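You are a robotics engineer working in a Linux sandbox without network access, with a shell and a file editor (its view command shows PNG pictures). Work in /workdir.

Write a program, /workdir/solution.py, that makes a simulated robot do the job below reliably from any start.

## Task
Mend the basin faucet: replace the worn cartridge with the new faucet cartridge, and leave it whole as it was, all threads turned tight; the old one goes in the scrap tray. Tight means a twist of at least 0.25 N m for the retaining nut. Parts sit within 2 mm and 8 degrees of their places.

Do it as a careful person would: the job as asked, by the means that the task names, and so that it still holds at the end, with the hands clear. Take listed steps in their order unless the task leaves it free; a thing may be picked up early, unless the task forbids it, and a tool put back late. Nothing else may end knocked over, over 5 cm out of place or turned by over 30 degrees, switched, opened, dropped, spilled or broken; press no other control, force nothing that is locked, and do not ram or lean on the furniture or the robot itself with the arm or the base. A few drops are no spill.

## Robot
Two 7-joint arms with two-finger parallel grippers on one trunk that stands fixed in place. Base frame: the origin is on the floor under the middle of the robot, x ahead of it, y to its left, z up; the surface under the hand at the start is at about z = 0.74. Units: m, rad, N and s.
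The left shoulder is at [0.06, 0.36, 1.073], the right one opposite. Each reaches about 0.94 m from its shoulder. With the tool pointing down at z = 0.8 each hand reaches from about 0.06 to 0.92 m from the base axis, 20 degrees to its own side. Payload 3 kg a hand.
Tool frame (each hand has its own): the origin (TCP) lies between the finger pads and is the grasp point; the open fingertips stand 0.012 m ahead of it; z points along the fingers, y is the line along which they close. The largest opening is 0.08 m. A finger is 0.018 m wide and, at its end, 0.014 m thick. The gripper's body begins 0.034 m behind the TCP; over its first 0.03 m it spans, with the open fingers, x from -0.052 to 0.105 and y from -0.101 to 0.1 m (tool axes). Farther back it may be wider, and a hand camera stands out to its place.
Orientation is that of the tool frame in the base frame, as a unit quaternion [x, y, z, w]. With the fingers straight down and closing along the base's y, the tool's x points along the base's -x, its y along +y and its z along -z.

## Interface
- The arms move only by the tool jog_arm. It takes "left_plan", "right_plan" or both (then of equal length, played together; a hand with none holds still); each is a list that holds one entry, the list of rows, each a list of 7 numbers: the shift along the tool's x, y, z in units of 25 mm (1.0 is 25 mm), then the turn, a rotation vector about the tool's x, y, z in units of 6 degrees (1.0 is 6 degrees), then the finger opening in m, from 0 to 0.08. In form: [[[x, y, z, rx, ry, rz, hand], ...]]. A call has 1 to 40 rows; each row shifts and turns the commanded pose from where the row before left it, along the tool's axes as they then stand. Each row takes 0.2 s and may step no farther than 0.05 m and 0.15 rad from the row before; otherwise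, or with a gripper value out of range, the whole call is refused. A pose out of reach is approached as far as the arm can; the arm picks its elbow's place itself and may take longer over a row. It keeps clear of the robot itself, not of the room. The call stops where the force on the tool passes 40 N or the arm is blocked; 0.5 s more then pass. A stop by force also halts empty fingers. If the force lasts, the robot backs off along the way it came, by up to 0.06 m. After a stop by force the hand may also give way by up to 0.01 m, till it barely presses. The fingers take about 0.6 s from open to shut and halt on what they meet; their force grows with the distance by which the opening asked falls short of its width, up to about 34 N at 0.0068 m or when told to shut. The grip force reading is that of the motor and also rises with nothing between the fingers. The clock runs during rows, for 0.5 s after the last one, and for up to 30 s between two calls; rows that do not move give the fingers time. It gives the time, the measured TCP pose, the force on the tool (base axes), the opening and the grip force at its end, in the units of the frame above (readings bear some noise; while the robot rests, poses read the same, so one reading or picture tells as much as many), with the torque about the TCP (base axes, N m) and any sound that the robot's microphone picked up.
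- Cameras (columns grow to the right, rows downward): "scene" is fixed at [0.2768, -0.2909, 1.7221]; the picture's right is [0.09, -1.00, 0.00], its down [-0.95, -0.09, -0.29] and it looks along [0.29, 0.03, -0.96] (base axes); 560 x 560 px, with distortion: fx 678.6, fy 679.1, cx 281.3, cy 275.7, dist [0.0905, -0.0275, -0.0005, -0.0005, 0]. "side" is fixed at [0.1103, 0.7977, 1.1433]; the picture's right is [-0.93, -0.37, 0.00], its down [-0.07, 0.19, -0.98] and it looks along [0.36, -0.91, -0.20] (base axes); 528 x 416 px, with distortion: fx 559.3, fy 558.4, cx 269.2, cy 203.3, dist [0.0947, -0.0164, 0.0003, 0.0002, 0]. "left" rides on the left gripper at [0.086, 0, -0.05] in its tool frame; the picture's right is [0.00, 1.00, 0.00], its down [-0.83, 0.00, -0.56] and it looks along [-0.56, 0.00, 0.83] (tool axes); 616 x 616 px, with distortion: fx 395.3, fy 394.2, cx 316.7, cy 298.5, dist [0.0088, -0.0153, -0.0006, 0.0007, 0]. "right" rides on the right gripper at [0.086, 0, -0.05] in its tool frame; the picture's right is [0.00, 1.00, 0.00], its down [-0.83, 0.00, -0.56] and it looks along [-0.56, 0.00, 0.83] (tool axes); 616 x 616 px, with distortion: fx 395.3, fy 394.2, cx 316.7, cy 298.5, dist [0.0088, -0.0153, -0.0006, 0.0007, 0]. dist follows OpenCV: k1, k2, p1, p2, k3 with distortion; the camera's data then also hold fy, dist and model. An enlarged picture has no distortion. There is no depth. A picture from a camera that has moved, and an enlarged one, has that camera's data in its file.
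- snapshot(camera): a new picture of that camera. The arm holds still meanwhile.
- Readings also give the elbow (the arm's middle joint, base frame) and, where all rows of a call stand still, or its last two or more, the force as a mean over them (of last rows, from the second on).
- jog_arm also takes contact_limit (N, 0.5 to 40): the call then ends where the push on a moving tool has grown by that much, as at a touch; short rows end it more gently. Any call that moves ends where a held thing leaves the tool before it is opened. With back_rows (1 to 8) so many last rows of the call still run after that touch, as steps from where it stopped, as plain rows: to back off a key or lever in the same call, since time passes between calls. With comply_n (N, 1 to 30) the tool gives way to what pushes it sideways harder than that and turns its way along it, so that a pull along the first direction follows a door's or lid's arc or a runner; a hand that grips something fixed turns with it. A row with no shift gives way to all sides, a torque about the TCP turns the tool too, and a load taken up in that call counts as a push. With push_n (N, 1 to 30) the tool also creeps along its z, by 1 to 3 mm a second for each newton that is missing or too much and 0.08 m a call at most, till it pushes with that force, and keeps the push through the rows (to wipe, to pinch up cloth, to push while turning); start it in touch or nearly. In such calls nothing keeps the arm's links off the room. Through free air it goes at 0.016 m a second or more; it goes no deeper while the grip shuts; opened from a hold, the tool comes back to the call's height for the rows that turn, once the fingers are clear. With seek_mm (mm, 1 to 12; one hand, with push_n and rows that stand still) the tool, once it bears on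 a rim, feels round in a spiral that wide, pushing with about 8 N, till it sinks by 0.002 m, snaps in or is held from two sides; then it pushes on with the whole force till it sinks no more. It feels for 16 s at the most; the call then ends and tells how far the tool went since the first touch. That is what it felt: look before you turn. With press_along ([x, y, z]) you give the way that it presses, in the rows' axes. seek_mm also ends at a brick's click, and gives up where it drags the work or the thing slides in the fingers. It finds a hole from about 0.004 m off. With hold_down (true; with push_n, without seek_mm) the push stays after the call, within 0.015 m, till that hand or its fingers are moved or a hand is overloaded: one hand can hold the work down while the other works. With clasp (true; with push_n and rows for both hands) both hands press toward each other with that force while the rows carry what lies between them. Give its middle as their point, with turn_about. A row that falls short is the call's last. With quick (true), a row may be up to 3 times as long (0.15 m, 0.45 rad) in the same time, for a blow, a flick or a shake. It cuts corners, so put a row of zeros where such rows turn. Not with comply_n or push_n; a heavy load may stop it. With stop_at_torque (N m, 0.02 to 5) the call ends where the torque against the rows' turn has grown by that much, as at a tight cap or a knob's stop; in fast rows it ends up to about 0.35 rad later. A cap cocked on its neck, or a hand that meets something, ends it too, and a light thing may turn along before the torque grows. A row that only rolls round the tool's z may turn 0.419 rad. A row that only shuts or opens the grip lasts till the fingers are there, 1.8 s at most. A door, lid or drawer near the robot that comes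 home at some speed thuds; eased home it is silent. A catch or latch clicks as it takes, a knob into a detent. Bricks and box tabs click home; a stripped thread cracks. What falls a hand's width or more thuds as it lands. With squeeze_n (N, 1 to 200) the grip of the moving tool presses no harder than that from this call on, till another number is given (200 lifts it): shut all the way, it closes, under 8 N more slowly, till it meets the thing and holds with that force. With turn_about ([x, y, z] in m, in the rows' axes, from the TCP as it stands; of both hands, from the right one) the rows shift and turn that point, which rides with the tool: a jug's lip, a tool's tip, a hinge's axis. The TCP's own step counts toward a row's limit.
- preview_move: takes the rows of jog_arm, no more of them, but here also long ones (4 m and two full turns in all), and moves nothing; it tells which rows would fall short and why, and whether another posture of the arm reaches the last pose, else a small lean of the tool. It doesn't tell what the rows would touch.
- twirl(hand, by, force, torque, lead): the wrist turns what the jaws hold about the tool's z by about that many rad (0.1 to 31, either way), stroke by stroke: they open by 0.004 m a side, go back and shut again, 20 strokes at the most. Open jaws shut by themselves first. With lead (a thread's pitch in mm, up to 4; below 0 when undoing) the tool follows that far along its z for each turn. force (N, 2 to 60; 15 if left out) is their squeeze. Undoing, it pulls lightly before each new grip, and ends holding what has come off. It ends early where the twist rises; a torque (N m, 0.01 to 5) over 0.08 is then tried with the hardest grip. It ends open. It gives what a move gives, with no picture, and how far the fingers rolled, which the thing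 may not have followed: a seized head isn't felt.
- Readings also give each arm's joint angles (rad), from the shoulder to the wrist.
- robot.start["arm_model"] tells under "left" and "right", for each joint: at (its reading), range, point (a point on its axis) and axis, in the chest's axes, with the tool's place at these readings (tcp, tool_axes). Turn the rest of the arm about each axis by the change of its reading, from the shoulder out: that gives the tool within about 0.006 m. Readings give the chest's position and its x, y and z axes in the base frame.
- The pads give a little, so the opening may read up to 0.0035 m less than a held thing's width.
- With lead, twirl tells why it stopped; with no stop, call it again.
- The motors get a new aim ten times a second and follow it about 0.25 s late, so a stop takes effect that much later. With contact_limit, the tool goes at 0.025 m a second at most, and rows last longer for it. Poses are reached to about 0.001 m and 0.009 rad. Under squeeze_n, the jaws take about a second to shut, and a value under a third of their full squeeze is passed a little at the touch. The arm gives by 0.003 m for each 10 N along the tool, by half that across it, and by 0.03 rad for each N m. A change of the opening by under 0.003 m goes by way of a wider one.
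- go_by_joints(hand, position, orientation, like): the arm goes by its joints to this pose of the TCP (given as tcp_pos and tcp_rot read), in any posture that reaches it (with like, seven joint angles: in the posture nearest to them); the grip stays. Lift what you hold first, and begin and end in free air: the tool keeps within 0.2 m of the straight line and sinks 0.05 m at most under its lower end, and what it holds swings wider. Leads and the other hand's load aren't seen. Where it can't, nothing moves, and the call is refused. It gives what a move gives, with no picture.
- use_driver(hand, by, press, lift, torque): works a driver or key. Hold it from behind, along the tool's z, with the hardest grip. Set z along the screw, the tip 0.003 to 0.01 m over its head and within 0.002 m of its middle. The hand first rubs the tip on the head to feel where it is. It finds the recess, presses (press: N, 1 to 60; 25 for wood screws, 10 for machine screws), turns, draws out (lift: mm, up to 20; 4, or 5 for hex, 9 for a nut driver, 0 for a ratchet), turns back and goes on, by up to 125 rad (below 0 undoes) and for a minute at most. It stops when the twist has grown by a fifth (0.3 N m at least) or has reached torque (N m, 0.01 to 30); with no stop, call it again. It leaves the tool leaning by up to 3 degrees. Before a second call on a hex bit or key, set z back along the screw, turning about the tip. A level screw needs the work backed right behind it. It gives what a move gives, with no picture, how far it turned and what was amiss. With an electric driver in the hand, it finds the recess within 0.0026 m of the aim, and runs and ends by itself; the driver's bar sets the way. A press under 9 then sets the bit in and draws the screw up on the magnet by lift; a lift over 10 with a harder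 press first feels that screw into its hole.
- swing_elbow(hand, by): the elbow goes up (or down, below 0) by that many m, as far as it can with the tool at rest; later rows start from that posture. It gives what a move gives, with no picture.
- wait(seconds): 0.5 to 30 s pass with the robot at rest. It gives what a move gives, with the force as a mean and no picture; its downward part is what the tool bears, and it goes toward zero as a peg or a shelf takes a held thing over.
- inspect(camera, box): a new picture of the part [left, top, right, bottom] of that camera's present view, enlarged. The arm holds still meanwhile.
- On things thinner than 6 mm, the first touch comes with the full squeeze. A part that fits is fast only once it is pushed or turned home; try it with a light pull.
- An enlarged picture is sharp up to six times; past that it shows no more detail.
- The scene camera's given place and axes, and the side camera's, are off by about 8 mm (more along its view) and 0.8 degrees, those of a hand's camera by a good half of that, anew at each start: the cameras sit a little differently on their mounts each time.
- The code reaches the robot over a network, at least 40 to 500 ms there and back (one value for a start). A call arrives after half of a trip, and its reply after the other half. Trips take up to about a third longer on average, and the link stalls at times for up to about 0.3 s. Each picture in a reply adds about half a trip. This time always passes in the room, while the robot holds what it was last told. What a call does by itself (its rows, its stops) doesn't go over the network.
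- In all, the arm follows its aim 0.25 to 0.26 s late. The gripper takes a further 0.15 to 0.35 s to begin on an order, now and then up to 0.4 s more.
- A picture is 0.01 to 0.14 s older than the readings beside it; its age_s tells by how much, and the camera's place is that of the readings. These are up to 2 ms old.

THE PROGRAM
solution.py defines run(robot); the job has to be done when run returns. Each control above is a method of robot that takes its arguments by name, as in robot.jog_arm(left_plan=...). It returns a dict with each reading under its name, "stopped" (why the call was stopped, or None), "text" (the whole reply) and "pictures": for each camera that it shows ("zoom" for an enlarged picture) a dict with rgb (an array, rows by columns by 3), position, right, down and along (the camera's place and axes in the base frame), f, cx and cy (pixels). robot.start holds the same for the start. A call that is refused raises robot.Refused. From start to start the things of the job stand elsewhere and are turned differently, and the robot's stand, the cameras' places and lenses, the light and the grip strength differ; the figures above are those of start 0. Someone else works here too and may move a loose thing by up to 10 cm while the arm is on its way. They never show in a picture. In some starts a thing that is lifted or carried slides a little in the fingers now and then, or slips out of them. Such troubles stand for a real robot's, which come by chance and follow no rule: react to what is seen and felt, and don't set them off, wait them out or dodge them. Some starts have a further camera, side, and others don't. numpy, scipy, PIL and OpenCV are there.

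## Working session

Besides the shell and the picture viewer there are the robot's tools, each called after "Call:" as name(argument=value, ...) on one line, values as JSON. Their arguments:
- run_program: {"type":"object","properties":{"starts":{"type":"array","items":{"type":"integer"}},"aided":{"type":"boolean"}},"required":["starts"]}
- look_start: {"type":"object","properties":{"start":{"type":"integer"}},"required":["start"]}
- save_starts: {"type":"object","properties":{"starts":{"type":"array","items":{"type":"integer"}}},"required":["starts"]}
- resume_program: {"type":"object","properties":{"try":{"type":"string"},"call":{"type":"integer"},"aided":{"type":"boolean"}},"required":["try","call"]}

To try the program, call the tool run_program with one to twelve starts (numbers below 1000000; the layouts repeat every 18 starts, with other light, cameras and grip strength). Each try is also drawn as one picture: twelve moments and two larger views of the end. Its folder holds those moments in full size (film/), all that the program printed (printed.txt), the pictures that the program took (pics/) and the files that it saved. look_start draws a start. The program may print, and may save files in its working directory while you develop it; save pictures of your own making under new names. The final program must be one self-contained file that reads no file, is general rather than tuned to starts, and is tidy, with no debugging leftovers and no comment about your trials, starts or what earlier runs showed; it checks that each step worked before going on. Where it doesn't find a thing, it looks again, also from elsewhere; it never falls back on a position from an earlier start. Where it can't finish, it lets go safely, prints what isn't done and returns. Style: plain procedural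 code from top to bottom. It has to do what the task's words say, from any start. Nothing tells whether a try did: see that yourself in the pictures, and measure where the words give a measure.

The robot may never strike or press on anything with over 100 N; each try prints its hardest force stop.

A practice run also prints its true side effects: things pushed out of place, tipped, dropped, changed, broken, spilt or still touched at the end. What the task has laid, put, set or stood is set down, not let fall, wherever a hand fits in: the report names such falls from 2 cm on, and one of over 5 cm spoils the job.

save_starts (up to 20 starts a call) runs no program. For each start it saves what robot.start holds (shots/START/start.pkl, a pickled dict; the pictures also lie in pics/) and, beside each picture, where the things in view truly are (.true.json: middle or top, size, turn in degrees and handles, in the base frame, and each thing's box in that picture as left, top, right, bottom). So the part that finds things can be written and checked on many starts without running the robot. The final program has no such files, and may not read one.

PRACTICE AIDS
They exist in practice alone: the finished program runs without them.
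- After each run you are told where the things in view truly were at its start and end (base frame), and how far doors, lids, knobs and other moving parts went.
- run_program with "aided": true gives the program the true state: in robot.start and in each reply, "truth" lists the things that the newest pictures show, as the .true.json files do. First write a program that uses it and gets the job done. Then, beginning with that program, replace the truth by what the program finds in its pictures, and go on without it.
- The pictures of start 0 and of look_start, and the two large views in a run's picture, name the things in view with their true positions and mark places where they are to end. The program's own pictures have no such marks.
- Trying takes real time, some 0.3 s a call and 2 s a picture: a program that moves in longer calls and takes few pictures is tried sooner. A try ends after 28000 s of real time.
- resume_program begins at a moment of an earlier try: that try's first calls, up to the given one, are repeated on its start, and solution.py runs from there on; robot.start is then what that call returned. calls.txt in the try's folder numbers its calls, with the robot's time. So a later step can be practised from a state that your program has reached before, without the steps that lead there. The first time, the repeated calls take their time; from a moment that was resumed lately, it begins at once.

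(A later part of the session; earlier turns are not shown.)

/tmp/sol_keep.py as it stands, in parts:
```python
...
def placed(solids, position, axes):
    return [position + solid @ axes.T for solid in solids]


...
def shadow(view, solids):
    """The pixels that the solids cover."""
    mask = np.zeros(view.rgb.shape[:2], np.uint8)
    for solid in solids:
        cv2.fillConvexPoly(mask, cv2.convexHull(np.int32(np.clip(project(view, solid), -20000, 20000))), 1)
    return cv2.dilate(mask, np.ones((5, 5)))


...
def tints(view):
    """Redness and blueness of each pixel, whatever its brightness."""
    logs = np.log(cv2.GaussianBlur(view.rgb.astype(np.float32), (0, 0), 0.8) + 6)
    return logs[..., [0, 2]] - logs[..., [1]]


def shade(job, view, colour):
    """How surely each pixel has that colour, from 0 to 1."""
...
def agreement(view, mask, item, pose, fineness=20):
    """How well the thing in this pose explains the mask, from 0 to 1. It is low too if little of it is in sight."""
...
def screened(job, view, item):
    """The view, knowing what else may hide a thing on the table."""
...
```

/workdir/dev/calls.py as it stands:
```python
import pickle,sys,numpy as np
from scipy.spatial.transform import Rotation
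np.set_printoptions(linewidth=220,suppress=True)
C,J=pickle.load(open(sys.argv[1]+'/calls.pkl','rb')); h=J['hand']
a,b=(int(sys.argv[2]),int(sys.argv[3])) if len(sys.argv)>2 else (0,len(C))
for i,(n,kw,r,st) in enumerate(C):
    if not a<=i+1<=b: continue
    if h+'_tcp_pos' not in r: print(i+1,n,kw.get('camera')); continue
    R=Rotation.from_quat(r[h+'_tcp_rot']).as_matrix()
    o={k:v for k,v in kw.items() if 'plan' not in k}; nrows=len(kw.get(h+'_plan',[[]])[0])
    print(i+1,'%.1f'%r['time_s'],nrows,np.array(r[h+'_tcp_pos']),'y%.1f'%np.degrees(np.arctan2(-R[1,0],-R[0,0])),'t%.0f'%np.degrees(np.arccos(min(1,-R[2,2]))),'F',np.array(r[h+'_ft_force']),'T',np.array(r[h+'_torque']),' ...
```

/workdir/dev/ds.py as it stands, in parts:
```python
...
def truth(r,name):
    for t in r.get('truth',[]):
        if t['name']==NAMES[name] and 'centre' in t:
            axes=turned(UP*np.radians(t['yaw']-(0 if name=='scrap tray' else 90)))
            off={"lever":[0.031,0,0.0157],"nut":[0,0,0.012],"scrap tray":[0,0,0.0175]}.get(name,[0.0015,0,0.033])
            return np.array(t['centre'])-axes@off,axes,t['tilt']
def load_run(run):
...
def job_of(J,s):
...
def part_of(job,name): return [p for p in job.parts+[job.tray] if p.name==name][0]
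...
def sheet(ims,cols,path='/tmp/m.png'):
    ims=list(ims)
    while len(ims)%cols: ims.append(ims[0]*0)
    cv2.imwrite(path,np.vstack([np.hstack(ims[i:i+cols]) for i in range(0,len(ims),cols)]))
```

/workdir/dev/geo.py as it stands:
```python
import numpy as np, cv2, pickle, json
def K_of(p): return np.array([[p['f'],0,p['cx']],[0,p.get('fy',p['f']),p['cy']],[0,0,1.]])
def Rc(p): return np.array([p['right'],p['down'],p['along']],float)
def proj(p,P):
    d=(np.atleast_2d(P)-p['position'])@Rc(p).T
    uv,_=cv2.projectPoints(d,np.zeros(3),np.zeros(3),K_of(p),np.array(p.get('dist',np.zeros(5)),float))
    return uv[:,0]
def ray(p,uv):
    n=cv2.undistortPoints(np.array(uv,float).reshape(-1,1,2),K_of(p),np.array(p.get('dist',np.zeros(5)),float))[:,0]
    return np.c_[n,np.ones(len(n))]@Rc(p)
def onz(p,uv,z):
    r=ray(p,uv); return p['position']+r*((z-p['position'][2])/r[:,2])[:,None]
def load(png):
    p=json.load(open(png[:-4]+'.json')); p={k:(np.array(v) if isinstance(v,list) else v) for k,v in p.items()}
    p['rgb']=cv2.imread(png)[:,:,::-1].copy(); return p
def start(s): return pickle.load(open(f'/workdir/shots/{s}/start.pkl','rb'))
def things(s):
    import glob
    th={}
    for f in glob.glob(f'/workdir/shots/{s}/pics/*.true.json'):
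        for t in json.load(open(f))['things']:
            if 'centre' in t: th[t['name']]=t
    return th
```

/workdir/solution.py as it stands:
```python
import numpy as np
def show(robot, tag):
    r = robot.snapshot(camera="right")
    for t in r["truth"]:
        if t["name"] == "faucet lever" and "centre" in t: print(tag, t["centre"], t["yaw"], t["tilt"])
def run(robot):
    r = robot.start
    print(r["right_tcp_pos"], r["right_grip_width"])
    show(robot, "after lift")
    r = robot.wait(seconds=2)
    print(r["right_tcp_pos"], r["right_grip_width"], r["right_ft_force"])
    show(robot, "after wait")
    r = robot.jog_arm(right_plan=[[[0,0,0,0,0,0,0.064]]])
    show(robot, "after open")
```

Call:
resume_program(try="runs/022_start2", call=36, aided=true)

```text
start 2: the program ran to its end; ended at 84 s after 5 calls; force stops 0; side effects: none; picture: runs/023_start2/film.png
truly, at the start (base frame, m): faucet cartridge middle [0.463, -0.182, 0.773], turned -138.0 degrees; retaining nut middle [0.64, -0.32, 0.839], turned -90.0 degrees; faucet lever middle [0.609, -0.32, 0.88], turned -90.0 degrees; worn cartridge middle [0.638, -0.32, 0.843], turned -90.0 degrees; scrap tray top [0.675, -0.13, 0.744], turned -87.0 degrees; number zero tile middle [0.525, 0.017, 0.789], turned -90.0 degrees; number three tile middle [0.525, 0.058, 0.789], turned -90.0 degrees; number nine tile middle [0.525, 0.099, 0.789], turned -90.0 degrees; number one tile middle [0.525, 0.14, 0.789], turned -90.0 degrees; oak number board middle [0.65, 0.14, 0.757], turned -90.0 degrees; number six tile middle [0.525, 0.181, 0.789], turned -90.0 degrees; scrap tray middle [0.675, -0.13, 0.757], turned -87.0 degrees; tile holder middle [0.525, 0.14, 0.754], turned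 -90.0 degrees; number zero tile middle [0.525, 0.222, 0.789], turned -90.0 degrees; measuring jug middle [0.22, -0.773, 1.02], turned 180.0 degrees
truly, at the end (base frame, m): faucet cartridge middle [0.463, -0.182, 0.773], turned -138.0 degrees; retaining nut middle [0.64, -0.32, 0.839], turned -90.0 degrees; faucet lever middle [0.606, -0.321, 0.857], turned -88.0 degrees; worn cartridge middle [0.638, -0.32, 0.843], turned -90.0 degrees; scrap tray top [0.675, -0.13, 0.744], turned -87.0 degrees; scrap tray middle [0.675, -0.13, 0.757], turned -87.0 degrees; leaflet middle [0.876, -0.365, 0.873], turned -92.0 degrees; number zero tile middle [0.525, 0.017, 0.789], turned -90.0 degrees; number six tile middle [0.525, 0.181, 0.789], turned -90.0 degrees; number zero tile middle [0.525, 0.222, 0.789], turned -90.0 degrees; number one tile middle [0.525, 0.14, 0.789], turned -90.0 degrees; number eight tile middle [0.525, 0.263, 0.789], turned -90.0 degrees; number three tile middle [0.525, 0.058, 0.789], turned -90.0 degrees; number nine tile middle [0.525, 0.099, 0.789], turned -90.0 degrees; tile holder middle [0.525, 0.14, 0.754], turned -90.0 degrees
[0.6388, -0.3205, 0.8987] 0.0364
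after lift [0.606, -0.321, 0.857] -88.0 52
[0.6388, -0.3205, 0.8987] 0.0362 [1.8, 1.0, 3.2]
after wait [0.606, -0.321, 0.857] -88.0 52
after open [0.606, -0.321, 0.857] -88.0 52
```

```bash
cd /workdir && ls runs/023_start2/pics; cp /tmp/sol_keep.py solution.py
```

```text
049_right.json
049_right.png
051_right.json
051_right.png
054_right.json
054_right.png
```

View /workdir/runs/023_start2/film.png

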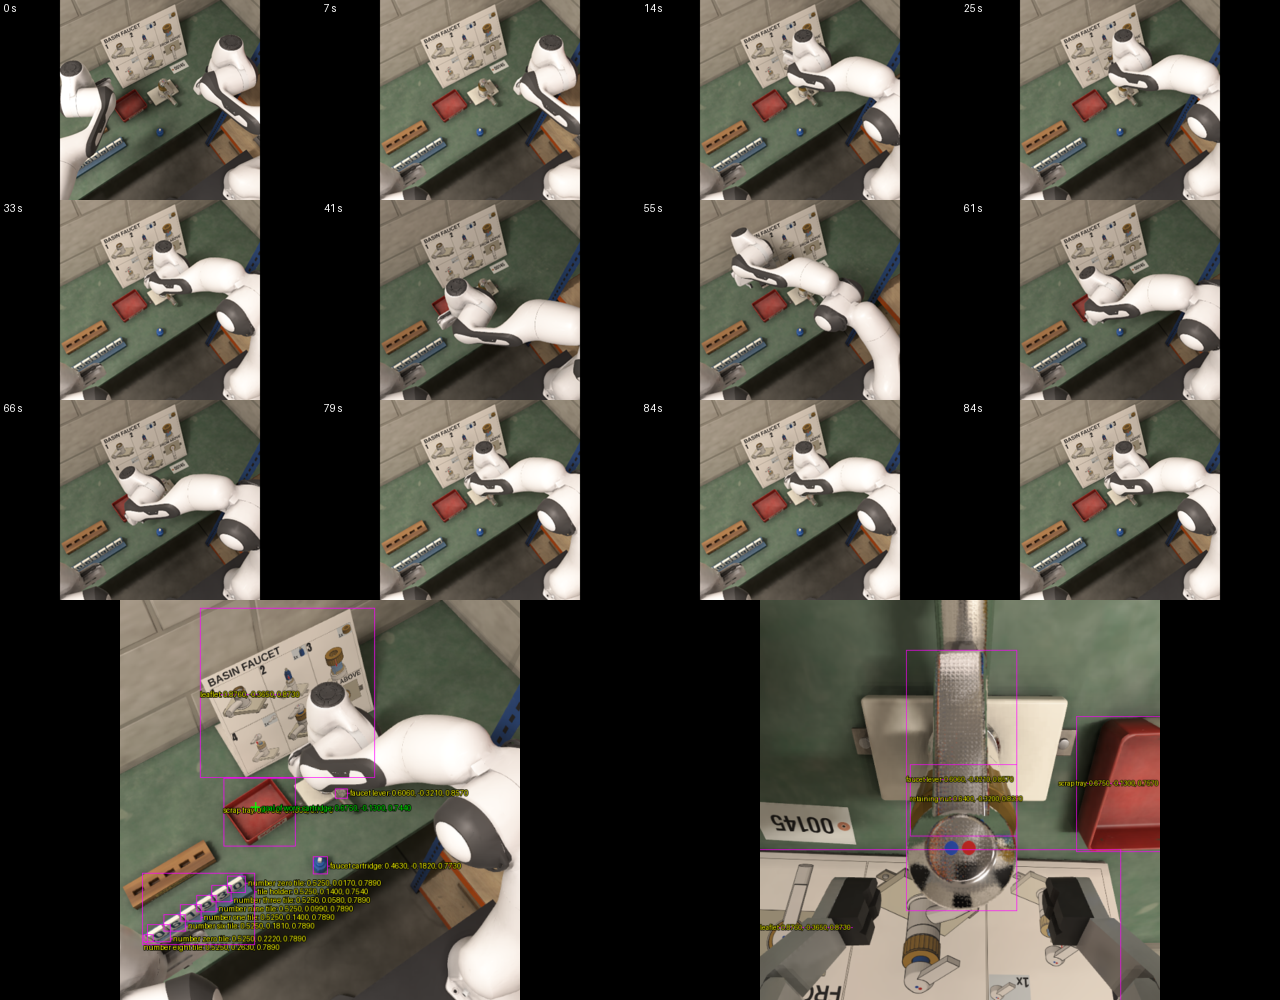

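```bash
cd /workdir && for s in 5 8 9; do echo "== $s"; grep -n -B3 -A5 "travel Slipped" runs/022_start$s/log.txt | cut -c1-170; done; python3 dev/calls.py runs/022_start5 289 293; python3 dev/calls.py runs/022_start8 193 197;  python3 dev/calls.py runs/022_start9 203 207
```

```text
== 5
64- 662.5 #279 choose_grip yaw 76 pitch 0
65- 669.1 #282 check_place True lever at [70.5 97.7  0. ] y76 t0 ERR [-0.2 -1.1 -0.3] y0.0 truetilt 0
66- 678.5 #289 check_place True lever at [72.  97.4  0. ] y77 t0 ERR [-0.2  0.1 -0.3] y0.1 truetilt 0
67: 684.2 #291 !! travel Slipped()
68- 684.2 #291 !! lower_into_place Slipped()
69- 692.4 #298 find lever at [78.2 98.4  0. ] y105 t0 ERR [-0.3  0.4 -0.3] y-0.3 truetilt 0
70- 692.4 #298 choose_grip yaw 76 pitch 0
71- 699.1 #301 check_place True lever at [78.1 99.3  0. ] y105 t0 ERR [-0.3 -0.5 -0.3] y-0.4 truetilt 0
72- 706.7 #306 check_place True lever at [78.3 98.6  0. ] y105 t0 ERR [ 0.5  0.2 -0.3] y0.5 truetilt 0
== 8
36- 408.0 #185 choose_grip yaw -4 pitch 0
37- 412.2 #188 check_place True lever at [  65.4 -152.8    0. ] y-4 t0 ERR [-0.4 -0.3 -0.6] y-0.2 truetilt 0
38- 417.9 #193 check_place True lever at [  66.  -152.3    0. ] y-6 t0 ERR [-0.9 -0.3 -0.6] y-0.9 truetilt 0
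39: 422.2 #195 !! travel Slipped()
40- 422.2 #195 !! lower_into_place Slipped()
41- 428.7 #202 find lever at [  74.9 -134.2    0. ] y-22 t0 ERR [ 0.3 -0.4 -0.6] y0.0 truetilt 0
42- 428.7 #202 choose_grip yaw -22 pitch 0
43- 433.3 #205 check_place True lever at [  75.6 -134.7    0. ] y-22 t0 ERR [-0.4  0.1 -0.6] y-0.0 truetilt 0
44- 439.8 #210 check_place True lever at [  75.6 -134.6    0. ] y-22 t0 ERR [-0.4 -0.  -0.6] y0.3 truetilt 0
== 9
39- 474.1 #203 measure_held False lever at [  0.3  -0.1 150.4] y0 t0 ERR [-0.2  0.2 -0. ] y-1.0 truetilt 0 inhand [ 0.6 -0.1 14.6]
40- 474.1 #203 lower_into_place False
41- 476.6 #204 choose_set_down [0.08  0.096 0.015] yaw 76 pitch 0
42: 496.8 #205 !! travel Slipped()
43- 505.2 #212 find lever at [71.  86.3  0. ] y67 t0 ERR [-0.2  0.  -0.4] y-0.2 truetilt 0
44- 505.2 #212 choose_grip yaw 67 pitch 11
45- 512.3 #216 check_place True lever at [70.4 86.3  0. ] y67 t0 ERR [ 0.3 -0.  -0.4] y-0.6 truetilt 0
46- 519.2 #221 check_place True lever at [71.7 87.8  0. ] y66 t0 ERR [-1.  -2.5 -0.4] y-1.0 truetilt 0
47- 521.9 #222 lower_into_place False
289 inspect right
290 681.5 3 [ 0.5188 -0.4185  0.768 ] y76.4 t0 F [-0.7 -0.9 -1.3] T [ 0.    0.02 -0.01] w 0.0412 E [ 0.26 -0.39  1.33]  
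291 684.2 40 [ 0.5319 -0.4012  0.8051] y61.8 t0 F [0.5 0.1 0.6] T [-0.01 -0.01 -0.03] w 0.0 E [ 0.24 -0.38  1.35]  stopped in row 9 (right hand): the held thing left the tool; the comma
292 686.1 5 [ 0.5317 -0.4014  0.8253] y62.0 t0 F [ 0.5  1.3 -0.4] T [ 0.   -0.03  0.  ] w 0.0 E [ 0.22 -0.37  1.36]  
293 689.6 13 [ 0.5838 -0.3642  0.9236] y36.2 t20 F [-0.2  0.6 -0.2] T [ 0.   -0.01  0.01] w 0.0799 E [ 0.22 -0.36  1.35]  
193 inspect right
194 419.8 3 [ 0.5239 -0.1676  0.7678] y-3.9 t0 F [ 0.3  0.3 -2. ] T [ 0.03 -0.01 -0.02] w 0.0415 E [ 0.28 -0.31  1.31]  
195 422.2 40 [ 0.5259 -0.1754  0.834 ] y-3.9 t0 F [-0.2  0.2 -1. ] T [ 0.   -0.03 -0.01] w 0.0 E [ 0.23 -0.32  1.35]  stopped in row 9 (right hand): the held thing left the tool; the comma
196 423.8 5 [ 0.5268 -0.1754  0.8541] y-3.9 t0 F [-0.3  0.2 -0.9] T [-0.01  0.02  0.01] w 0.0 E [ 0.22 -0.33  1.36]  
197 426.5 10 [ 0.5899 -0.181   0.9237] y-4.1 t20 F [-0.2 -0.4  0.5] T [-0.01  0.04  0.02] w 0.0801 E [ 0.26 -0.34  1.33]  
203 inspect right
204 476.6 2 [ 0.5404 -0.3204  0.91  ] y0.5 t0 F [-0.5  0.6 -1.3] T [ 0.03 -0.03 -0.01] w 0.0413 E [ 0.16 -0.35  1.38]  
205 496.8 40 [ 0.4603 -0.4166  0.7842] y75.5 t0 F [-0.3 -0.3 -0.3] T [-0.02  0.03 -0.03] w 0.0001 E [ 0.23 -0.39  1.35]  stopped in row 40 (right hand): the held thing left the tool; the comm
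206 498.6 5 [ 0.4606 -0.4167  0.8041] y75.5 t0 F [ 0.1  0.3 -0.5] T [-0.02 -0.03  0.02] w 0.0001 E [ 0.2  -0.38  1.37]  
207 502.5 15 [ 0.5117 -0.3793  0.9226] y35.3 t20 F [-0.4  0.9 -1.2] T [ 0.02  0.   -0.02] w 0.0799 E [ 0.17 -0.36  1.38]  
```

```bash
cd /workdir && cat > solution.py <<'E'
import numpy as np
def show(robot, tag):
    r = robot.snapshot(camera="right")
    for t in r["truth"]:
        if t["name"] == "faucet lever" and "centre" in t: print(tag, t["centre"], t["yaw"], t["tilt"])
def run(robot):
    r = robot.start
    for i in range(12):
        r = robot.jog_arm(right_plan=[[[0,0,-0.004/0.025,0,0,0,0.0]]])
        show(robot, "%s %s %s" % (r["right_tcp_pos"][2], r["right_grip_width"], r["right_ft_force"]))
        if r["right_grip_width"] < 0.039: break
E
```

```text
(no output)
```

Call:
resume_program(try="runs/022_start2", call=35, aided=true)

```text
start 2: the program ran to its end; ended at 82 s after 8 calls; force stops 0; side effects: tap lever is still touched; picture: runs/024_start2/film.png
truly, at the start (base frame, m): faucet cartridge middle [0.463, -0.182, 0.773], turned -138.0 degrees; retaining nut middle [0.64, -0.32, 0.839], turned -90.0 degrees; faucet lever middle [0.609, -0.32, 0.88], turned -90.0 degrees; worn cartridge middle [0.638, -0.32, 0.843], turned -90.0 degrees; scrap tray top [0.675, -0.13, 0.744], turned -87.0 degrees; number zero tile middle [0.525, 0.017, 0.789], turned -90.0 degrees; number three tile middle [0.525, 0.058, 0.789], turned -90.0 degrees; number nine tile middle [0.525, 0.099, 0.789], turned -90.0 degrees; number one tile middle [0.525, 0.14, 0.789], turned -90.0 degrees; oak number board middle [0.65, 0.14, 0.757], turned -90.0 degrees; number six tile middle [0.525, 0.181, 0.789], turned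 -90.0 degrees; scrap tray middle [0.675, -0.13, 0.757], turned -87.0 degrees; tile holder middle [0.525, 0.14, 0.754], turned -90.0 degrees; number zero tile middle [0.525, 0.222, 0.789], turned -90.0 degrees; measuring jug middle [0.22, -0.773, 1.02], turned 180.0 degrees
truly, at the end (base frame, m): faucet cartridge middle [0.463, -0.182, 0.773], turned -138.0 degrees; retaining nut middle [0.64, -0.32, 0.839], turned -90.0 degrees; faucet lever middle [0.604, -0.318, 0.857], turned -95.0 degrees; worn cartridge middle [0.638, -0.32, 0.843], turned -90.0 degrees; scrap tray top [0.675, -0.13, 0.744], turned -87.0 degrees; scrap tray middle [0.675, -0.13, 0.757], turned -87.0 degrees; leaflet middle [0.876, -0.365, 0.873], turned -92.0 degrees; number zero tile middle [0.525, 0.017, 0.789], turned -90.0 degrees; number six tile middle [0.525, 0.181, 0.789], turned -90.0 degrees; number zero tile middle [0.525, 0.222, 0.789], turned -90.0 degrees; number one tile middle [0.525, 0.14, 0.789], turned -90.0 degrees; number three tile middle [0.525, 0.058, 0.789], turned -90.0 degrees; number eight tile middle [0.525, 0.263, 0.789], turned -90.0 degrees; number nine tile middle [0.525, 0.099, 0.789], turned -90.0 degrees; tile holder middle [0.525, 0.14, 0.754], turned -90.0 degrees
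0.8773 0.0417 [2.5, -0.5, -8.4] [0.609, -0.32, 0.88] -90.0 0
0.8849 0.0417 [-0.4, -0.6, -1.3] [0.609, -0.32, 0.888] -90.0 0
0.889 0.0417 [-0.5, -0.3, 0.0] [0.609, -0.32, 0.892] -90.0 0
0.8947 0.038 [3.1, 1.6, 0.8] [0.604, -0.318, 0.857] -94.0 52
```

```bash
cd /workdir && cat > solution.py <<'E'
import numpy as np
def show(robot, tag):
    r = robot.snapshot(camera="right")
    for t in r["truth"]:
        if t["name"] == "faucet lever" and "centre" in t: print(tag, t["centre"], t["yaw"], t["tilt"])
def run(robot):
    r = robot.start
    robot.jog_arm(right_plan=[[[0,0,0.005/0.025,0,0,0,0.064]]*2])
    robot.jog_arm(right_plan=[[[0,0,0,0,0,0,0.0]]])
    for i in range(12):
        r = robot.jog_arm(right_plan=[[[0,0,-0.006/0.025,0,0,0,0.0]]])
        show(robot, "%s %s %s" % (r["right_tcp_pos"][2], r["right_grip_width"], r["right_ft_force"]))
        if r["right_grip_width"] < 0.039: break
E
```

```text
(no output)
```

Call:
resume_program(try="runs/022_start2", call=34, aided=true)

```text
start 2: the program ran to its end; ended at 94 s after 26 calls; force stops 0; side effects: tap lever is still touched; picture: runs/025_start2/film.png
truly, at the start (base frame, m): faucet cartridge middle [0.463, -0.182, 0.773], turned -138.0 degrees; retaining nut middle [0.64, -0.32, 0.839], turned -90.0 degrees; faucet lever middle [0.609, -0.32, 0.88], turned -90.0 degrees; worn cartridge middle [0.638, -0.32, 0.843], turned -90.0 degrees; scrap tray top [0.675, -0.13, 0.744], turned -87.0 degrees; number zero tile middle [0.525, 0.017, 0.789], turned -90.0 degrees; number three tile middle [0.525, 0.058, 0.789], turned -90.0 degrees; number nine tile middle [0.525, 0.099, 0.789], turned -90.0 degrees; number one tile middle [0.525, 0.14, 0.789], turned -90.0 degrees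; oak number board middle [0.65, 0.14, 0.757], turned -90.0 degrees; number six tile middle [0.525, 0.181, 0.789], turned -90.0 degrees; scrap tray middle [0.675, -0.13, 0.757], turned -87.0 degrees; tile holder middle [0.525, 0.14, 0.754], turned -90.0 degrees; number zero tile middle [0.525, 0.222, 0.789], turned -90.0 degrees; measuring jug middle [0.22, -0.773, 1.02], turned 180.0 degrees
truly, at the end (base frame, m): faucet cartridge middle [0.463, -0.182, 0.773], turned -138.0 degrees; retaining nut middle [0.64, -0.32, 0.839], turned -90.0 degrees; faucet lever middle [0.606, -0.32, 0.91], turned -89.0 degrees; worn cartridge middle [0.638, -0.32, 0.843], turned -90.0 degrees; scrap tray top [0.675, -0.13, 0.744], turned -87.0 degrees; leaflet middle [0.876, -0.365, 0.873], turned -92.0 degrees; scrap tray middle [0.675, -0.13, 0.757], turned -87.0 degrees; number zero tile middle [0.525, 0.017, 0.789], turned -90.0 degrees; number six tile middle [0.525, 0.181, 0.789], turned -90.0 degrees; number zero tile middle [0.525, 0.222, 0.789], turned -90.0 degrees; number one tile middle [0.525, 0.14, 0.789], turned -90.0 degrees; number eight tile middle [0.525, 0.263, 0.789], turned -90.0 degrees; number nine tile middle [0.525, 0.099, 0.789], turned -90.0 degrees; number three tile middle [0.525, 0.058, 0.789], turned -90.0 degrees; tile holder middle [0.525, 0.14, 0.754], turned -90.0 degrees
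0.8728 0.0415 [-0.3, -0.3, -1.3] [0.609, -0.32, 0.886] -90.0 0
0.88 0.0415 [-0.3, 0.6, -0.9] [0.609, -0.32, 0.892] -90.0 0
0.8863 0.0412 [1.0, -0.4, -0.4] [0.606, -0.32, 0.857] -89.0 52
0.8912 0.0413 [-0.4, 0.1, -1.2] [0.606, -0.32, 0.862] -89.0 52
0.8976 0.0413 [0.2, 0.1, -1.0] [0.606, -0.32, 0.868] -89.0 52
0.9031 0.0413 [0.1, 0.5, -1.1] [0.606, -0.32, 0.874] -89.0 52
0.9094 0.0413 [-0.5, 0.7, -1.3] [0.606, -0.32, 0.88] -89.0 52
0.9157 0.0413 [-0.1, -0.2, -1.1] [0.606, -0.32, 0.886] -89.0 52
0.9211 0.0413 [0.1, 0.5, -1.8] [0.606, -0.32, 0.891] -89.0 52
0.9266 0.0413 [1.0, 0.4, -1.8] [0.607, -0.32, 0.897] -89.0 52
0.9331 0.0413 [-0.4, 0.3, -0.7] [0.607, -0.32, 0.904] -89.0 52
0.9385 0.0413 [1.2, 1.0, -2.1] [0.606, -0.32, 0.909] -89.0 52
```

```bash
cd /workdir && cp /tmp/sol_keep.py solution.py; python3 dev/calls.py runs/022_start1 79 120 | cut -c1-200; cat dev/base.py
```

```text
79 189.6 1 [0.7504 0.2967 0.8487] y-5.2 t0 F [-0.3 -0.6 -0.7] T [ 0.01  0.02 -0.02] w 0.0663 E [0.33 0.34 1.26]  
80 192.3 7 [0.7495 0.2974 0.8493] y94.9 t0 F [-0.4  3.1  0.3] T [0.06 0.06 0.02] w 0.0539 E [0.32 0.29 1.26]  
81 193.9 4 [0.75   0.2963 0.8559] y94.9 t0 F [-0.3  1.  -2.2] T [ 0.01 -0.01 -0.03] w 0.0539 E [0.32 0.29 1.26] {'contact_limit': 6} 
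82 195.0 1 [0.75   0.2965 0.8559] y94.8 t0 F [ 0.5  0.1 -2.4] T [-0.05 -0.01 -0.02] w 0.0539 E [0.32 0.29 1.26]  
83 196.3 2 [0.75   0.2963 0.8608] y94.8 t0 F [-0.1 -0.5 -0.6] T [-0.03 -0.02  0.03] w 0.0539 E [0.32 0.29 1.26]  
84 201.0 40 [0.7253 0.287  0.9103] y82.6 t0 F [-0.2 -1.  -1.1] T [-0.02 -0.08  0.  ] w 0.0 E [0.29 0.3  1.3 ]  stopped in row 9 (left hand): the held thing left the tool; the comman
85 202.9 5 [0.7258 0.2867 0.9304] y82.6 t0 F [-0.1 -0.5  0.2] T [ 0.01 -0.02 -0.01] w 0.0 E [0.28 0.3  1.31]  
86 205.6 9 [0.7505 0.2964 0.9412] y45.2 t0 F [-0.4 -0.1  0. ] T [-0.01  0.02  0.01] w 0.0799 E [0.3  0.32 1.29]  
87 snapshot left
88 inspect left
89 210.2 12 [0.7504 0.2957 0.8802] y-4.8 t0 F [0.1 0.2 0.4] T [ 0.   -0.02 -0.01] w 0.0762 E [0.32 0.33 1.27]  
90 211.3 1 [0.7496 0.296  0.8806] y-4.8 t0 F [-0.2  0.  -0.6] T [ 0.   -0.03  0.  ] w 0.0762 E [0.32 0.33 1.27]  
91 213.8 8 [0.7503 0.2968 0.8502] y-4.8 t0 F [ 0.4 -0.1  0. ] T [-0.02  0.    0.02] w 0.0762 E [0.33 0.33 1.26] {'contact_limit': 5} 
92 217.2 7 [0.7493 0.2969 0.8506] y94.0 t0 F [-0.9  0.7  2.4] T [-0.01 -0.18 -0.57] w 0.0537 E [0.32 0.29 1.25]  
93 218.7 4 [0.7493 0.2969 0.8506] y94.0 t0 F [-1.8 -0.4  0.7] T [ 0.    0.03 -0.3 ] w 0.0537 E [0.32 0.29 1.25] {'contact_limit': 6} stopped in row 3 (left hand): the force on the tool changed by as m
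94 221.4 7 [0.7504 0.2964 0.8507] y-4.2 t0 F [ 0.3 -0.1 -0.5] T [ 0.04  0.   -0.02] w 0.0657 E [0.32 0.33 1.26]  
95 222.5 1 [0.7506 0.2972 0.8492] y-3.8 t0 F [-0.7 -0.2 -0.4] T [-0.02 -0.02  0.02] w 0.0657 E [0.32 0.33 1.26]  
96 223.6 1 [0.7498 0.2972 0.8494] y-4.4 t0 F [ 0.4 -0.5  0.2] T [ 0.02 -0.01  0.  ] w 0.0657 E [0.32 0.33 1.26]  
97 226.5 7 [0.7493 0.2959 0.8487] y85.7 t0 F [-0.9 -1.  -0.5] T [-0.04 -0.02 -0.04] w 0.0528 E [0.32 0.29 1.25]  stopped in row 7 (left hand): the force on the tool passed its limit a
98 228.0 4 [0.7493 0.2959 0.8487] y85.7 t0 F [1.1 0.  0.2] T [-0.05  0.08  0.03] w 0.0528 E [0.32 0.29 1.25] {'contact_limit': 6} stopped in row 3 (left hand): the force on the tool changed by as much
99 230.7 7 [0.7493 0.296  0.8491] y-5.2 t0 F [ 0.6  0.8 -1.3] T [0.01 0.   0.01] w 0.0662 E [0.33 0.34 1.26]  
100 231.8 1 [0.75   0.2967 0.8497] y-5.0 t0 F [-0.5  0.6 -0.2] T [-0.02 -0.01 -0.01] w 0.0662 E [0.33 0.34 1.26]  
101 234.7 7 [0.7494 0.2966 0.851 ] y87.7 t0 F [-0.9  0.   0.1] T [ 0.04 -0.03 -0.04] w 0.053 E [0.32 0.29 1.25]  stopped in row 7 (left hand): the force on the tool passed its limit a
102 236.2 4 [0.7494 0.2966 0.851 ] y87.7 t0 F [-0.9 -0.5  0.9] T [-0.01  0.02 -0.01] w 0.053 E [0.32 0.29 1.25] {'contact_limit': 6} stopped in row 3 (left hand): the force on the tool changed by as m
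103 238.8 7 [0.7496 0.2966 0.8511] y-5.3 t0 F [0.1 0.  0.1] T [ 0.   -0.01  0.  ] w 0.0663 E [0.33 0.34 1.26]  
104 240.0 1 [0.7498 0.2979 0.8495] y-4.9 t0 F [ 0.1 -0.4  0.6] T [ 0.04  0.02 -0.01] w 0.0663 E [0.33 0.34 1.26]  
105 243.2 7 [0.7495 0.2974 0.8492] y94.0 t0 F [-2.   0.4  1. ] T [ 0.04  0.23 -0.83] w 0.0536 E [0.32 0.29 1.25]  
106 244.6 4 [0.7495 0.2974 0.8492] y94.0 t0 F [ 1.4 -0.4 -0.2] T [ 0.01  0.08 -0.37] w 0.0536 E [0.32 0.29 1.25] {'contact_limit': 6} stopped in row 3 (left hand): the force on the tool changed by as 
107 247.3 7 [0.7498 0.2977 0.8496] y-4.0 t0 F [-0.2  0.   0. ] T [0.04 0.   0.02] w 0.0662 E [0.33 0.34 1.26]  
108 248.3 1 [0.7497 0.2965 0.8495] y-4.1 t0 F [ 0.   0.8 -0.5] T [-0.01  0.04 -0.04] w 0.0662 E [0.33 0.34 1.26]  
109 250.8 7 [0.748  0.2949 0.8496] y55.4 t1 F [-4.9  0.2  3.2] T [ 0.03 -0.13  0.  ] w 0.0532 E [0.32 0.31 1.26]  stopped in row 7 (left hand): the force on the tool passed its limit a
110 252.4 4 [0.748  0.2949 0.8496] y55.4 t1 F [-0.6 -0.5 -0.1] T [ 0.02 -0.01 -0.05] w 0.0532 E [0.32 0.31 1.26] {'contact_limit': 6} stopped in row 4 (left hand): the force on the tool changed by as 
111 254.6 5 [0.748  0.2961 0.8497] y-5.5 t0 F [ 0.1 -0.1  0.7] T [-0.03  0.02  0.02] w 0.0658 E [0.33 0.34 1.26]  
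112 255.8 1 [0.75   0.2971 0.8497] y-4.6 t0 F [-0.3 -1.   1.3] T [ 0.02  0.02 -0.03] w 0.0658 E [0.32 0.34 1.26]  
113 259.1 7 [0.7496 0.2967 0.8497] y94.3 t0 F [-4.2 -0.6  1.5] T [-0.01  0.08 -0.51] w 0.0536 E [0.32 0.29 1.25]  
114 260.7 4 [0.7499 0.2968 0.8497] y94.9 t0 F [-1.3 -0.8 -0.7] T [-0.06  0.01 -0.05] w 0.0536 E [0.32 0.29 1.25] {'contact_limit': 6} stopped in row 4 (left hand): the force on the tool changed by as 
115 263.4 7 [0.7512 0.2976 0.8495] y-4.8 t0 F [-0.1 -0.8  0.1] T [0.   0.   0.04] w 0.066 E [0.33 0.34 1.26]  
116 264.5 1 [0.7503 0.2973 0.8498] y-4.4 t0 F [-0.1 -0.3  0.1] T [-0.02 -0.01  0.  ] w 0.066 E [0.33 0.34 1.26]  
117 267.1 7 [0.7499 0.2974 0.8496] y95.6 t0 F [-2.5  0.2  2.8] T [-0.01  0.    0.01] w 0.0526 E [0.32 0.29 1.26]  
118 268.8 4 [0.7492 0.297  0.8559] y95.4 t0 F [ 0.   0.  -2.3] T [-0.03  0.04 -0.02] w 0.0526 E [0.32 0.29 1.26] {'contact_limit': 6} 
119 269.9 1 [0.7493 0.297  0.8564] y95.3 t0 F [-0.4 -0.1 -2.3] T [-0.02  0.    0.  ] w 0.0526 E [0.32 0.29 1.26]  
120 271.2 2 [0.7502 0.297  0.861 ] y95.3 t0 F [ 0.2 -0.3 -1.2] T [0.01 0.01 0.  ] w 0.0526 E [0.32 0.29 1.26]  
import sys,pickle,glob,json; sys.path.insert(0,'/workdir/dev')
import geo
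for f_ in sorted(glob.glob('/workdir/dev/p/[a-y]_*.py')): exec(compile(open(f_).read(),f_,'exec'))
np.set_printoptions(linewidth=200,suppress=True)
def V(png,mount=None):
    v=as_view(geo.load(png)); return v if mount is None else corrected(v,mount)
def circ(c,r,n=90,R=np.eye(3)):
    a=np.linspace(0,2*np.pi,n); return c+(np.c_[np.cos(a),np.sin(a),0*a]*r)@R.T
def draw(im,v,P,col=(0,255,255),k=1):
    cv2.polylines(im,[np.round((project(v,P)*k+(k-1)/2)*16).astype(np.int32)],False,col,1,cv2.LINE_AA,4)
```

```bash
cd /workdir && cat > /tmp/v.py <<'E'
exec(open('/workdir/dev/ds.py').read())
import sys
ims=[]
for spec in sys.argv[2:]:
    run,i,name=spec.split(':')
    S,J=load_run('runs/'+run); s=[s for s in S if s.i==int(i)][0]
    job=job_of(J,s); it=part_of(job,name)
    mask=shade(job,s.view,it.colour) if hasattr(it,'colour') else None
    t=truth(s.reply,name)
    pose=t[:2] if t else (it.position,it.axes)
    v=screened(job,s.view,it)
    im=show(s.view,mask,placed(it.solids,*pose))
    cs,_=cv2.findContours(v.hidden,cv2.RETR_LIST,cv2.CHAIN_APPROX_NONE); cv2.drawContours(im,cs,-1,(255,255,0),1)
    if mask is not None: print(spec,'agree',agreement(v,mask,it,pose),agreement(s.view,mask,it,pose),job.table_tint)
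    ims.append(cv2.resize(im,(616,616)))
sheet(ims,int(sys.argv[1]))
E
python3 dev/calls.py runs/022_start7 104 125 | cut -c1-100; python3 dev/calls.py runs/022_start3 115 119 | cut -c1-100;python3 dev/calls.py runs/022_start3 194 199 | cut -c1-100
```

```text
104 214.9 1 [ 0.6082 -0.2252  0.8077] y3.8 t0 F [ 0.3  0.5 -0.8] T [ 0.    0.01 -0.03] w 0.0304 E [ 
105 216.7 6 [ 0.6085 -0.2249  0.8391] y3.8 t0 F [ 0.9 -0.1 -0.9] T [-0.02 -0.03 -0.01] w 0.0304 E [ 
106 219.5 11 [ 0.6724 -0.2325  0.9225] y-5.7 t20 F [ 0.8  0.2 -1.1] T [-0.01  0.02  0.  ] w 0.08 E [
107 snapshot right
108 227.6 9 [ 0.5633 -0.354   0.9234] y-5.7 t20 F [-0.4 -0.4 -0.1] T [-0.03  0.04 -0.03] w 0.08 E [ 
109 snapshot right
110 234.6 9 [ 0.6725 -0.2334  0.9249] y-5.7 t20 F [ 0.   0.3 -0.2] T [0.02 0.02 0.  ] w 0.08 E [ 0.3
111 snapshot right
112 242.3 9 [ 0.5661 -0.3568  0.9231] y-5.7 t20 F [-0.2 -0.5 -0.1] T [0.   0.04 0.01] w 0.08 E [ 0.2
113 245.3 12 [ 0.682  -0.3257  0.9929] y-5.7 t20 F [0.2 0.9 0.6] T [ 0.02  0.06 -0.02] w 0.08 E [ 0.
114 snapshot right
115 256.9 14 [ 0.5449 -0.493   0.9236] y-5.8 t20 F [-0.5 -0.8  0.2] T [0.02 0.   0.  ] w 0.08 E [ 0.
116 snapshot right
117 263.6 19 [ 0.6836 -0.1256  0.9939] y-5.9 t20 F [ 0.2 -0.2  1. ] T [ 0.   -0.02  0.01] w 0.08 E [
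118 snapshot right
119 270.8 12 [ 0.671  -0.2338  0.9234] y-5.9 t20 F [ 0.   0.8 -0.1] T [0.03 0.   0.03] w 0.08 E [ 0.
120 snapshot right
121 278.7 9 [ 0.5647 -0.3557  0.9238] y-6.0 t20 F [-0.1 -0.3 -0.7] T [-0.02  0.02  0.  ] w 0.08 E [ 
122 snapshot right
123 285.7 9 [ 0.673  -0.2319  0.9236] y-6.0 t20 F [ 0.2 -0.1 -0.4] T [-0.02  0.01  0.  ] w 0.08 E [ 
124 288.9 13 [ 0.6823 -0.4269  0.9947] y-5.9 t20 F [ 0.1 -0.7 -1.5] T [ 0.   -0.01 -0.02] w 0.08 E [
125 snapshot right
115 253.5 1 [ 0.5353 -0.3764  0.8377] y-81.2 t0 F [ 0.3 -0.4  0. ] T [0.03 0.02 0.01] w 0.0312 E [ 0
116 256.0 9 [ 0.535  -0.3767  0.8029] y-81.2 t0 F [ 0.  -0.2  0.2] T [ 0.01  0.03 -0.03] w 0.0312 E 
117 257.5 1 [ 0.535  -0.3766  0.8031] y-81.2 t0 F [0.  1.5 0.1] T [ 0.   -0.03  0.01] w 0.0087 E [ 0
118 snapshot right
119 259.3 3 [ 0.5345 -0.3769  0.8175] y-81.2 t0 F [ 0.  -0.3 -0.9] T [0.02 0.01 0.01] w 0.0087 E [ 0
194 421.1 1 [ 0.5361 -0.1849  0.7885] y-5.7 t0 F [0.1 0.5 0.1] T [-0.01 -0.01  0.02] w 0.0639 E [ 0.
195 423.6 9 [ 0.5355 -0.1848  0.7535] y-5.7 t0 F [ 0.   0.5 -0.9] T [ 0.01 -0.03  0.  ] w 0.0639 E [
196 425.4 1 [ 0.5355 -0.1849  0.7534] y-5.7 t0 F [-0.3  0.6  0.2] T [ 0.   -0.01 -0.01] w 0.0418 E [
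197 snapshot right
198 inspect right
199 427.6 3 [ 0.5351 -0.1853  0.7676] y-5.7 t0 F [-0.2  0.8 -0.7] T [ 0.03 -0.02  0.02] w 0.0418 E [
```

```bash
cd /workdir && python3 /tmp/v.py 3 "022_start7:107:worn cartridge" "022_start7:109:worn cartridge" "022_start3:118:new cartridge" "022_start3:198:lever" "022_start1:150:new cartridge" "022_start5:128:worn cartridge"
```

```text
022_start7:107:worn cartridge agree 0.636316606311433 0.636316606311433 [-0.05656939 -0.19982305]
022_start7:109:worn cartridge agree 0.7610422624721958 0.7610422624721958 [-0.05656939 -0.19982305]
022_start3:118:new cartridge agree 0.4743083003952569 0.22306717363751585 [-0.09058787 -0.21921301]
022_start1:150:new cartridge agree 0.3251318101933216 0.18725951261222745 [-0.155726   -0.19754767]
022_start5:128:worn cartridge agree 0.06921456515197111 0.1411229135053111 [-0.12376826 -0.24837847]
```

View /tmp/m.png

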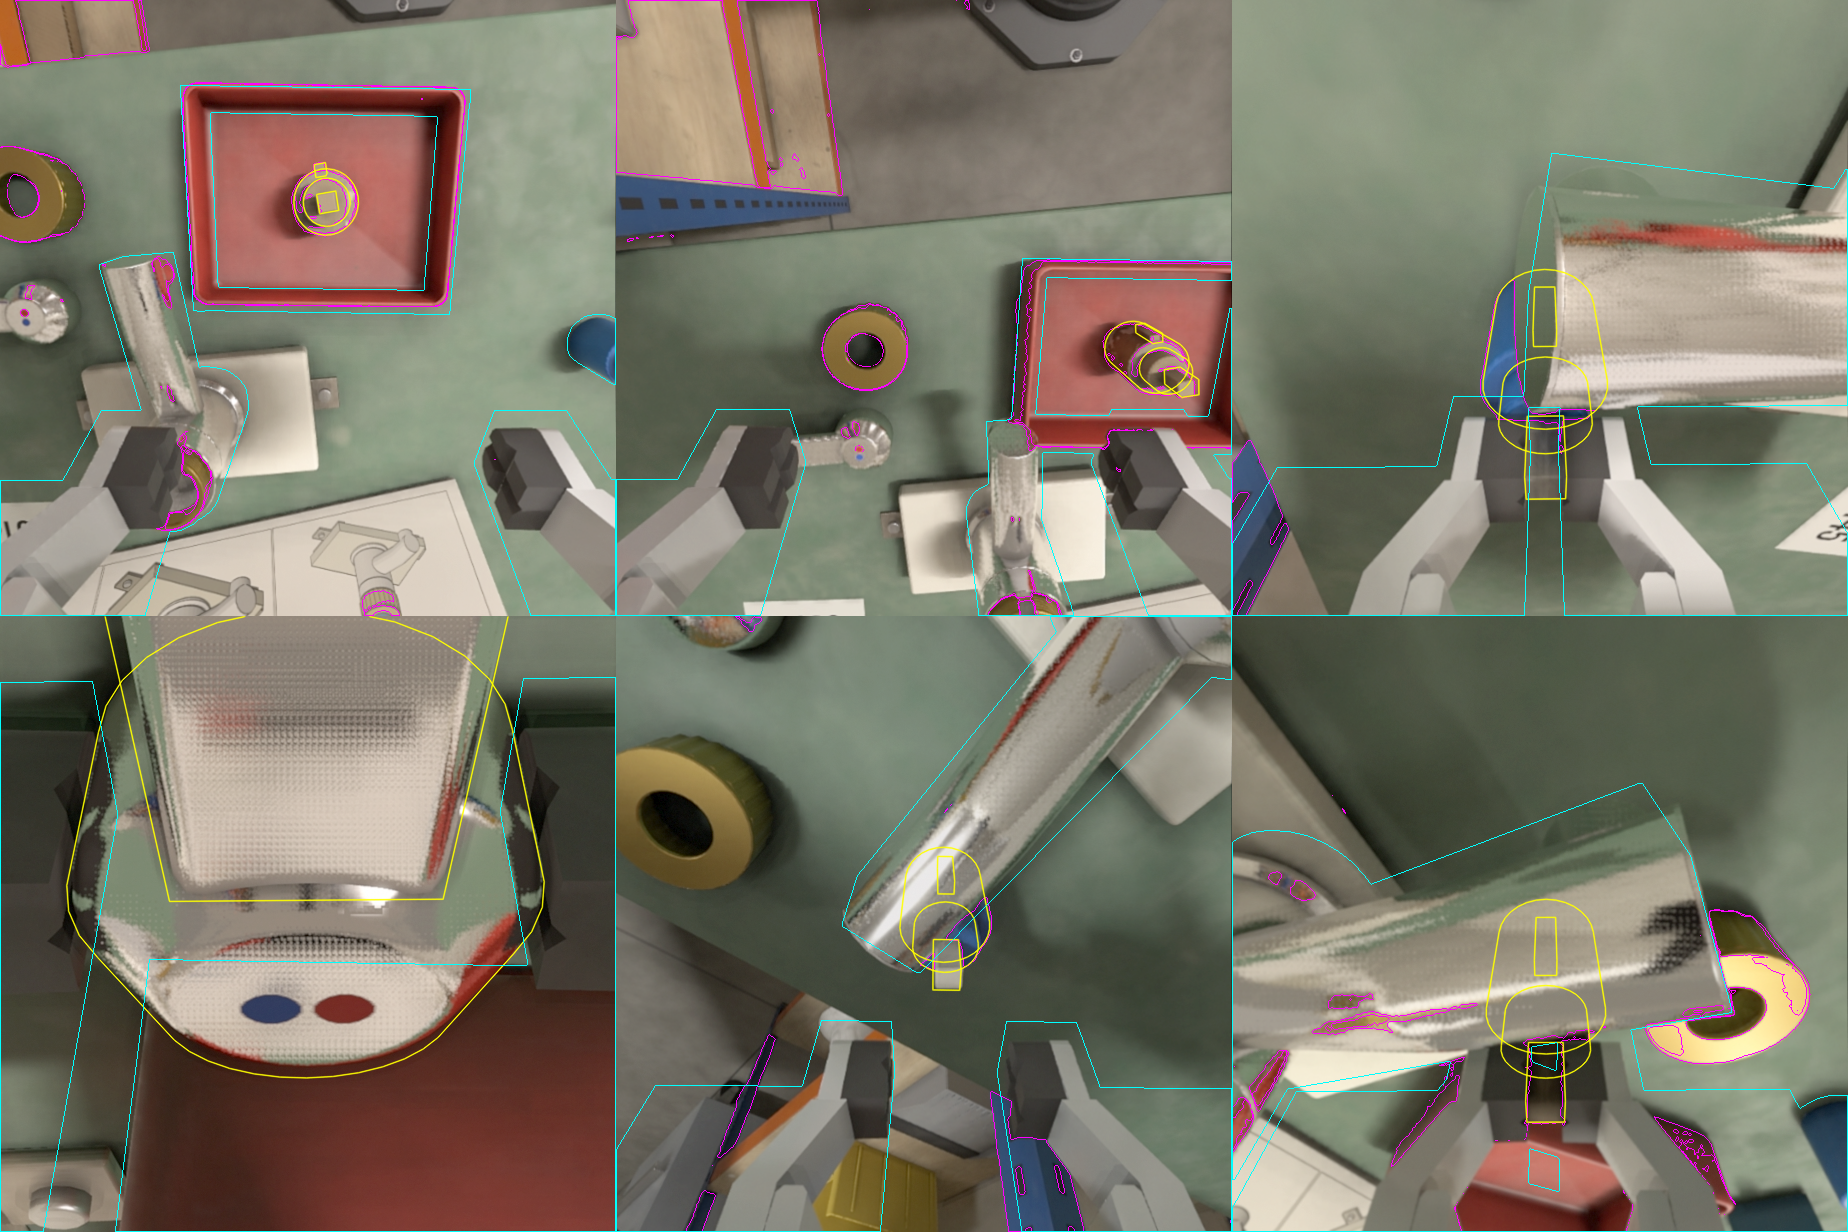

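```bash
cd /workdir && cat > /tmp/c.py <<'E'
exec(open('/workdir/dev/ds.py').read())
import sys
tiles=[]
for run in ['runs/021_start0']+sorted(glob.glob('runs/022_*')):
    S,J=load_run(run)
    im=np.full((400,400,3),255,np.uint8)
    def put(t,col):
        for r,b in t[np.random.permutation(len(t))[:1500]]:
            x,y=int(100+r*200),int(120-b*200)
            if 0<=x<400 and 0<=y<400: im[y,x]=col
    for g in np.arange(-1.5,1.6,0.25):
        cv2.line(im,(int(100+g*200),0),(int(100+g*200),400),(225,225,225) if g else (0,0,0)); cv2.line(im,(0,int(120-g*200)),(400,int(120-g*200)),(225,225,225) if g else (0,0,0))
    D={}
    for s in S:
        if s.cam!=J['hand'] or s.state is None or s.i<20: continue
        job=job_of(J,s); T=tints(s.view)-job.table_tint
        for name in ('scrap tray','nut','worn cartridge'):
            t=truth(s.reply,name); it=part_of(job,name)
            if not t or t[2]>5: continue
            if name=='worn cartridge' and t[0][2]>0.78 and s.state['things']['nut'][0][2]>0.8: continue
            m=shadow(s.view,placed(it.coloured,*t[:2])); m=cv2.erode(m,np.ones((11,11)))
            for o in ('nut','worn cartridge','lever','new cartridge'):
                to=truth(s.reply,o)
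                if o!=name and to: m&=1-shadow(s.view,placed(part_of(job,o).solids,*to[:2]))
            m&=1-s.view.hidden; m&=1-shadow(s.view,placed(job.faucet.solids,job.faucet.position,job.faucet.axes))
            px=T[m>0]
            if len(px): D.setdefault(name,[]).append(px[np.random.permutation(len(px))[:500]])
    for name,col in (('scrap tray',(0,0,255)),('nut',(0,190,190)),('worn cartridge',(200,0,0))):
        if name in D: put(np.vstack(D[name]),col)
    cv2.putText(im,run[5:],(5,390),0,0.6,(0,0,0)); tiles.append(im)
sheet(tiles,4)
E
python3 /tmp/c.py
```

```text
(no output)
```

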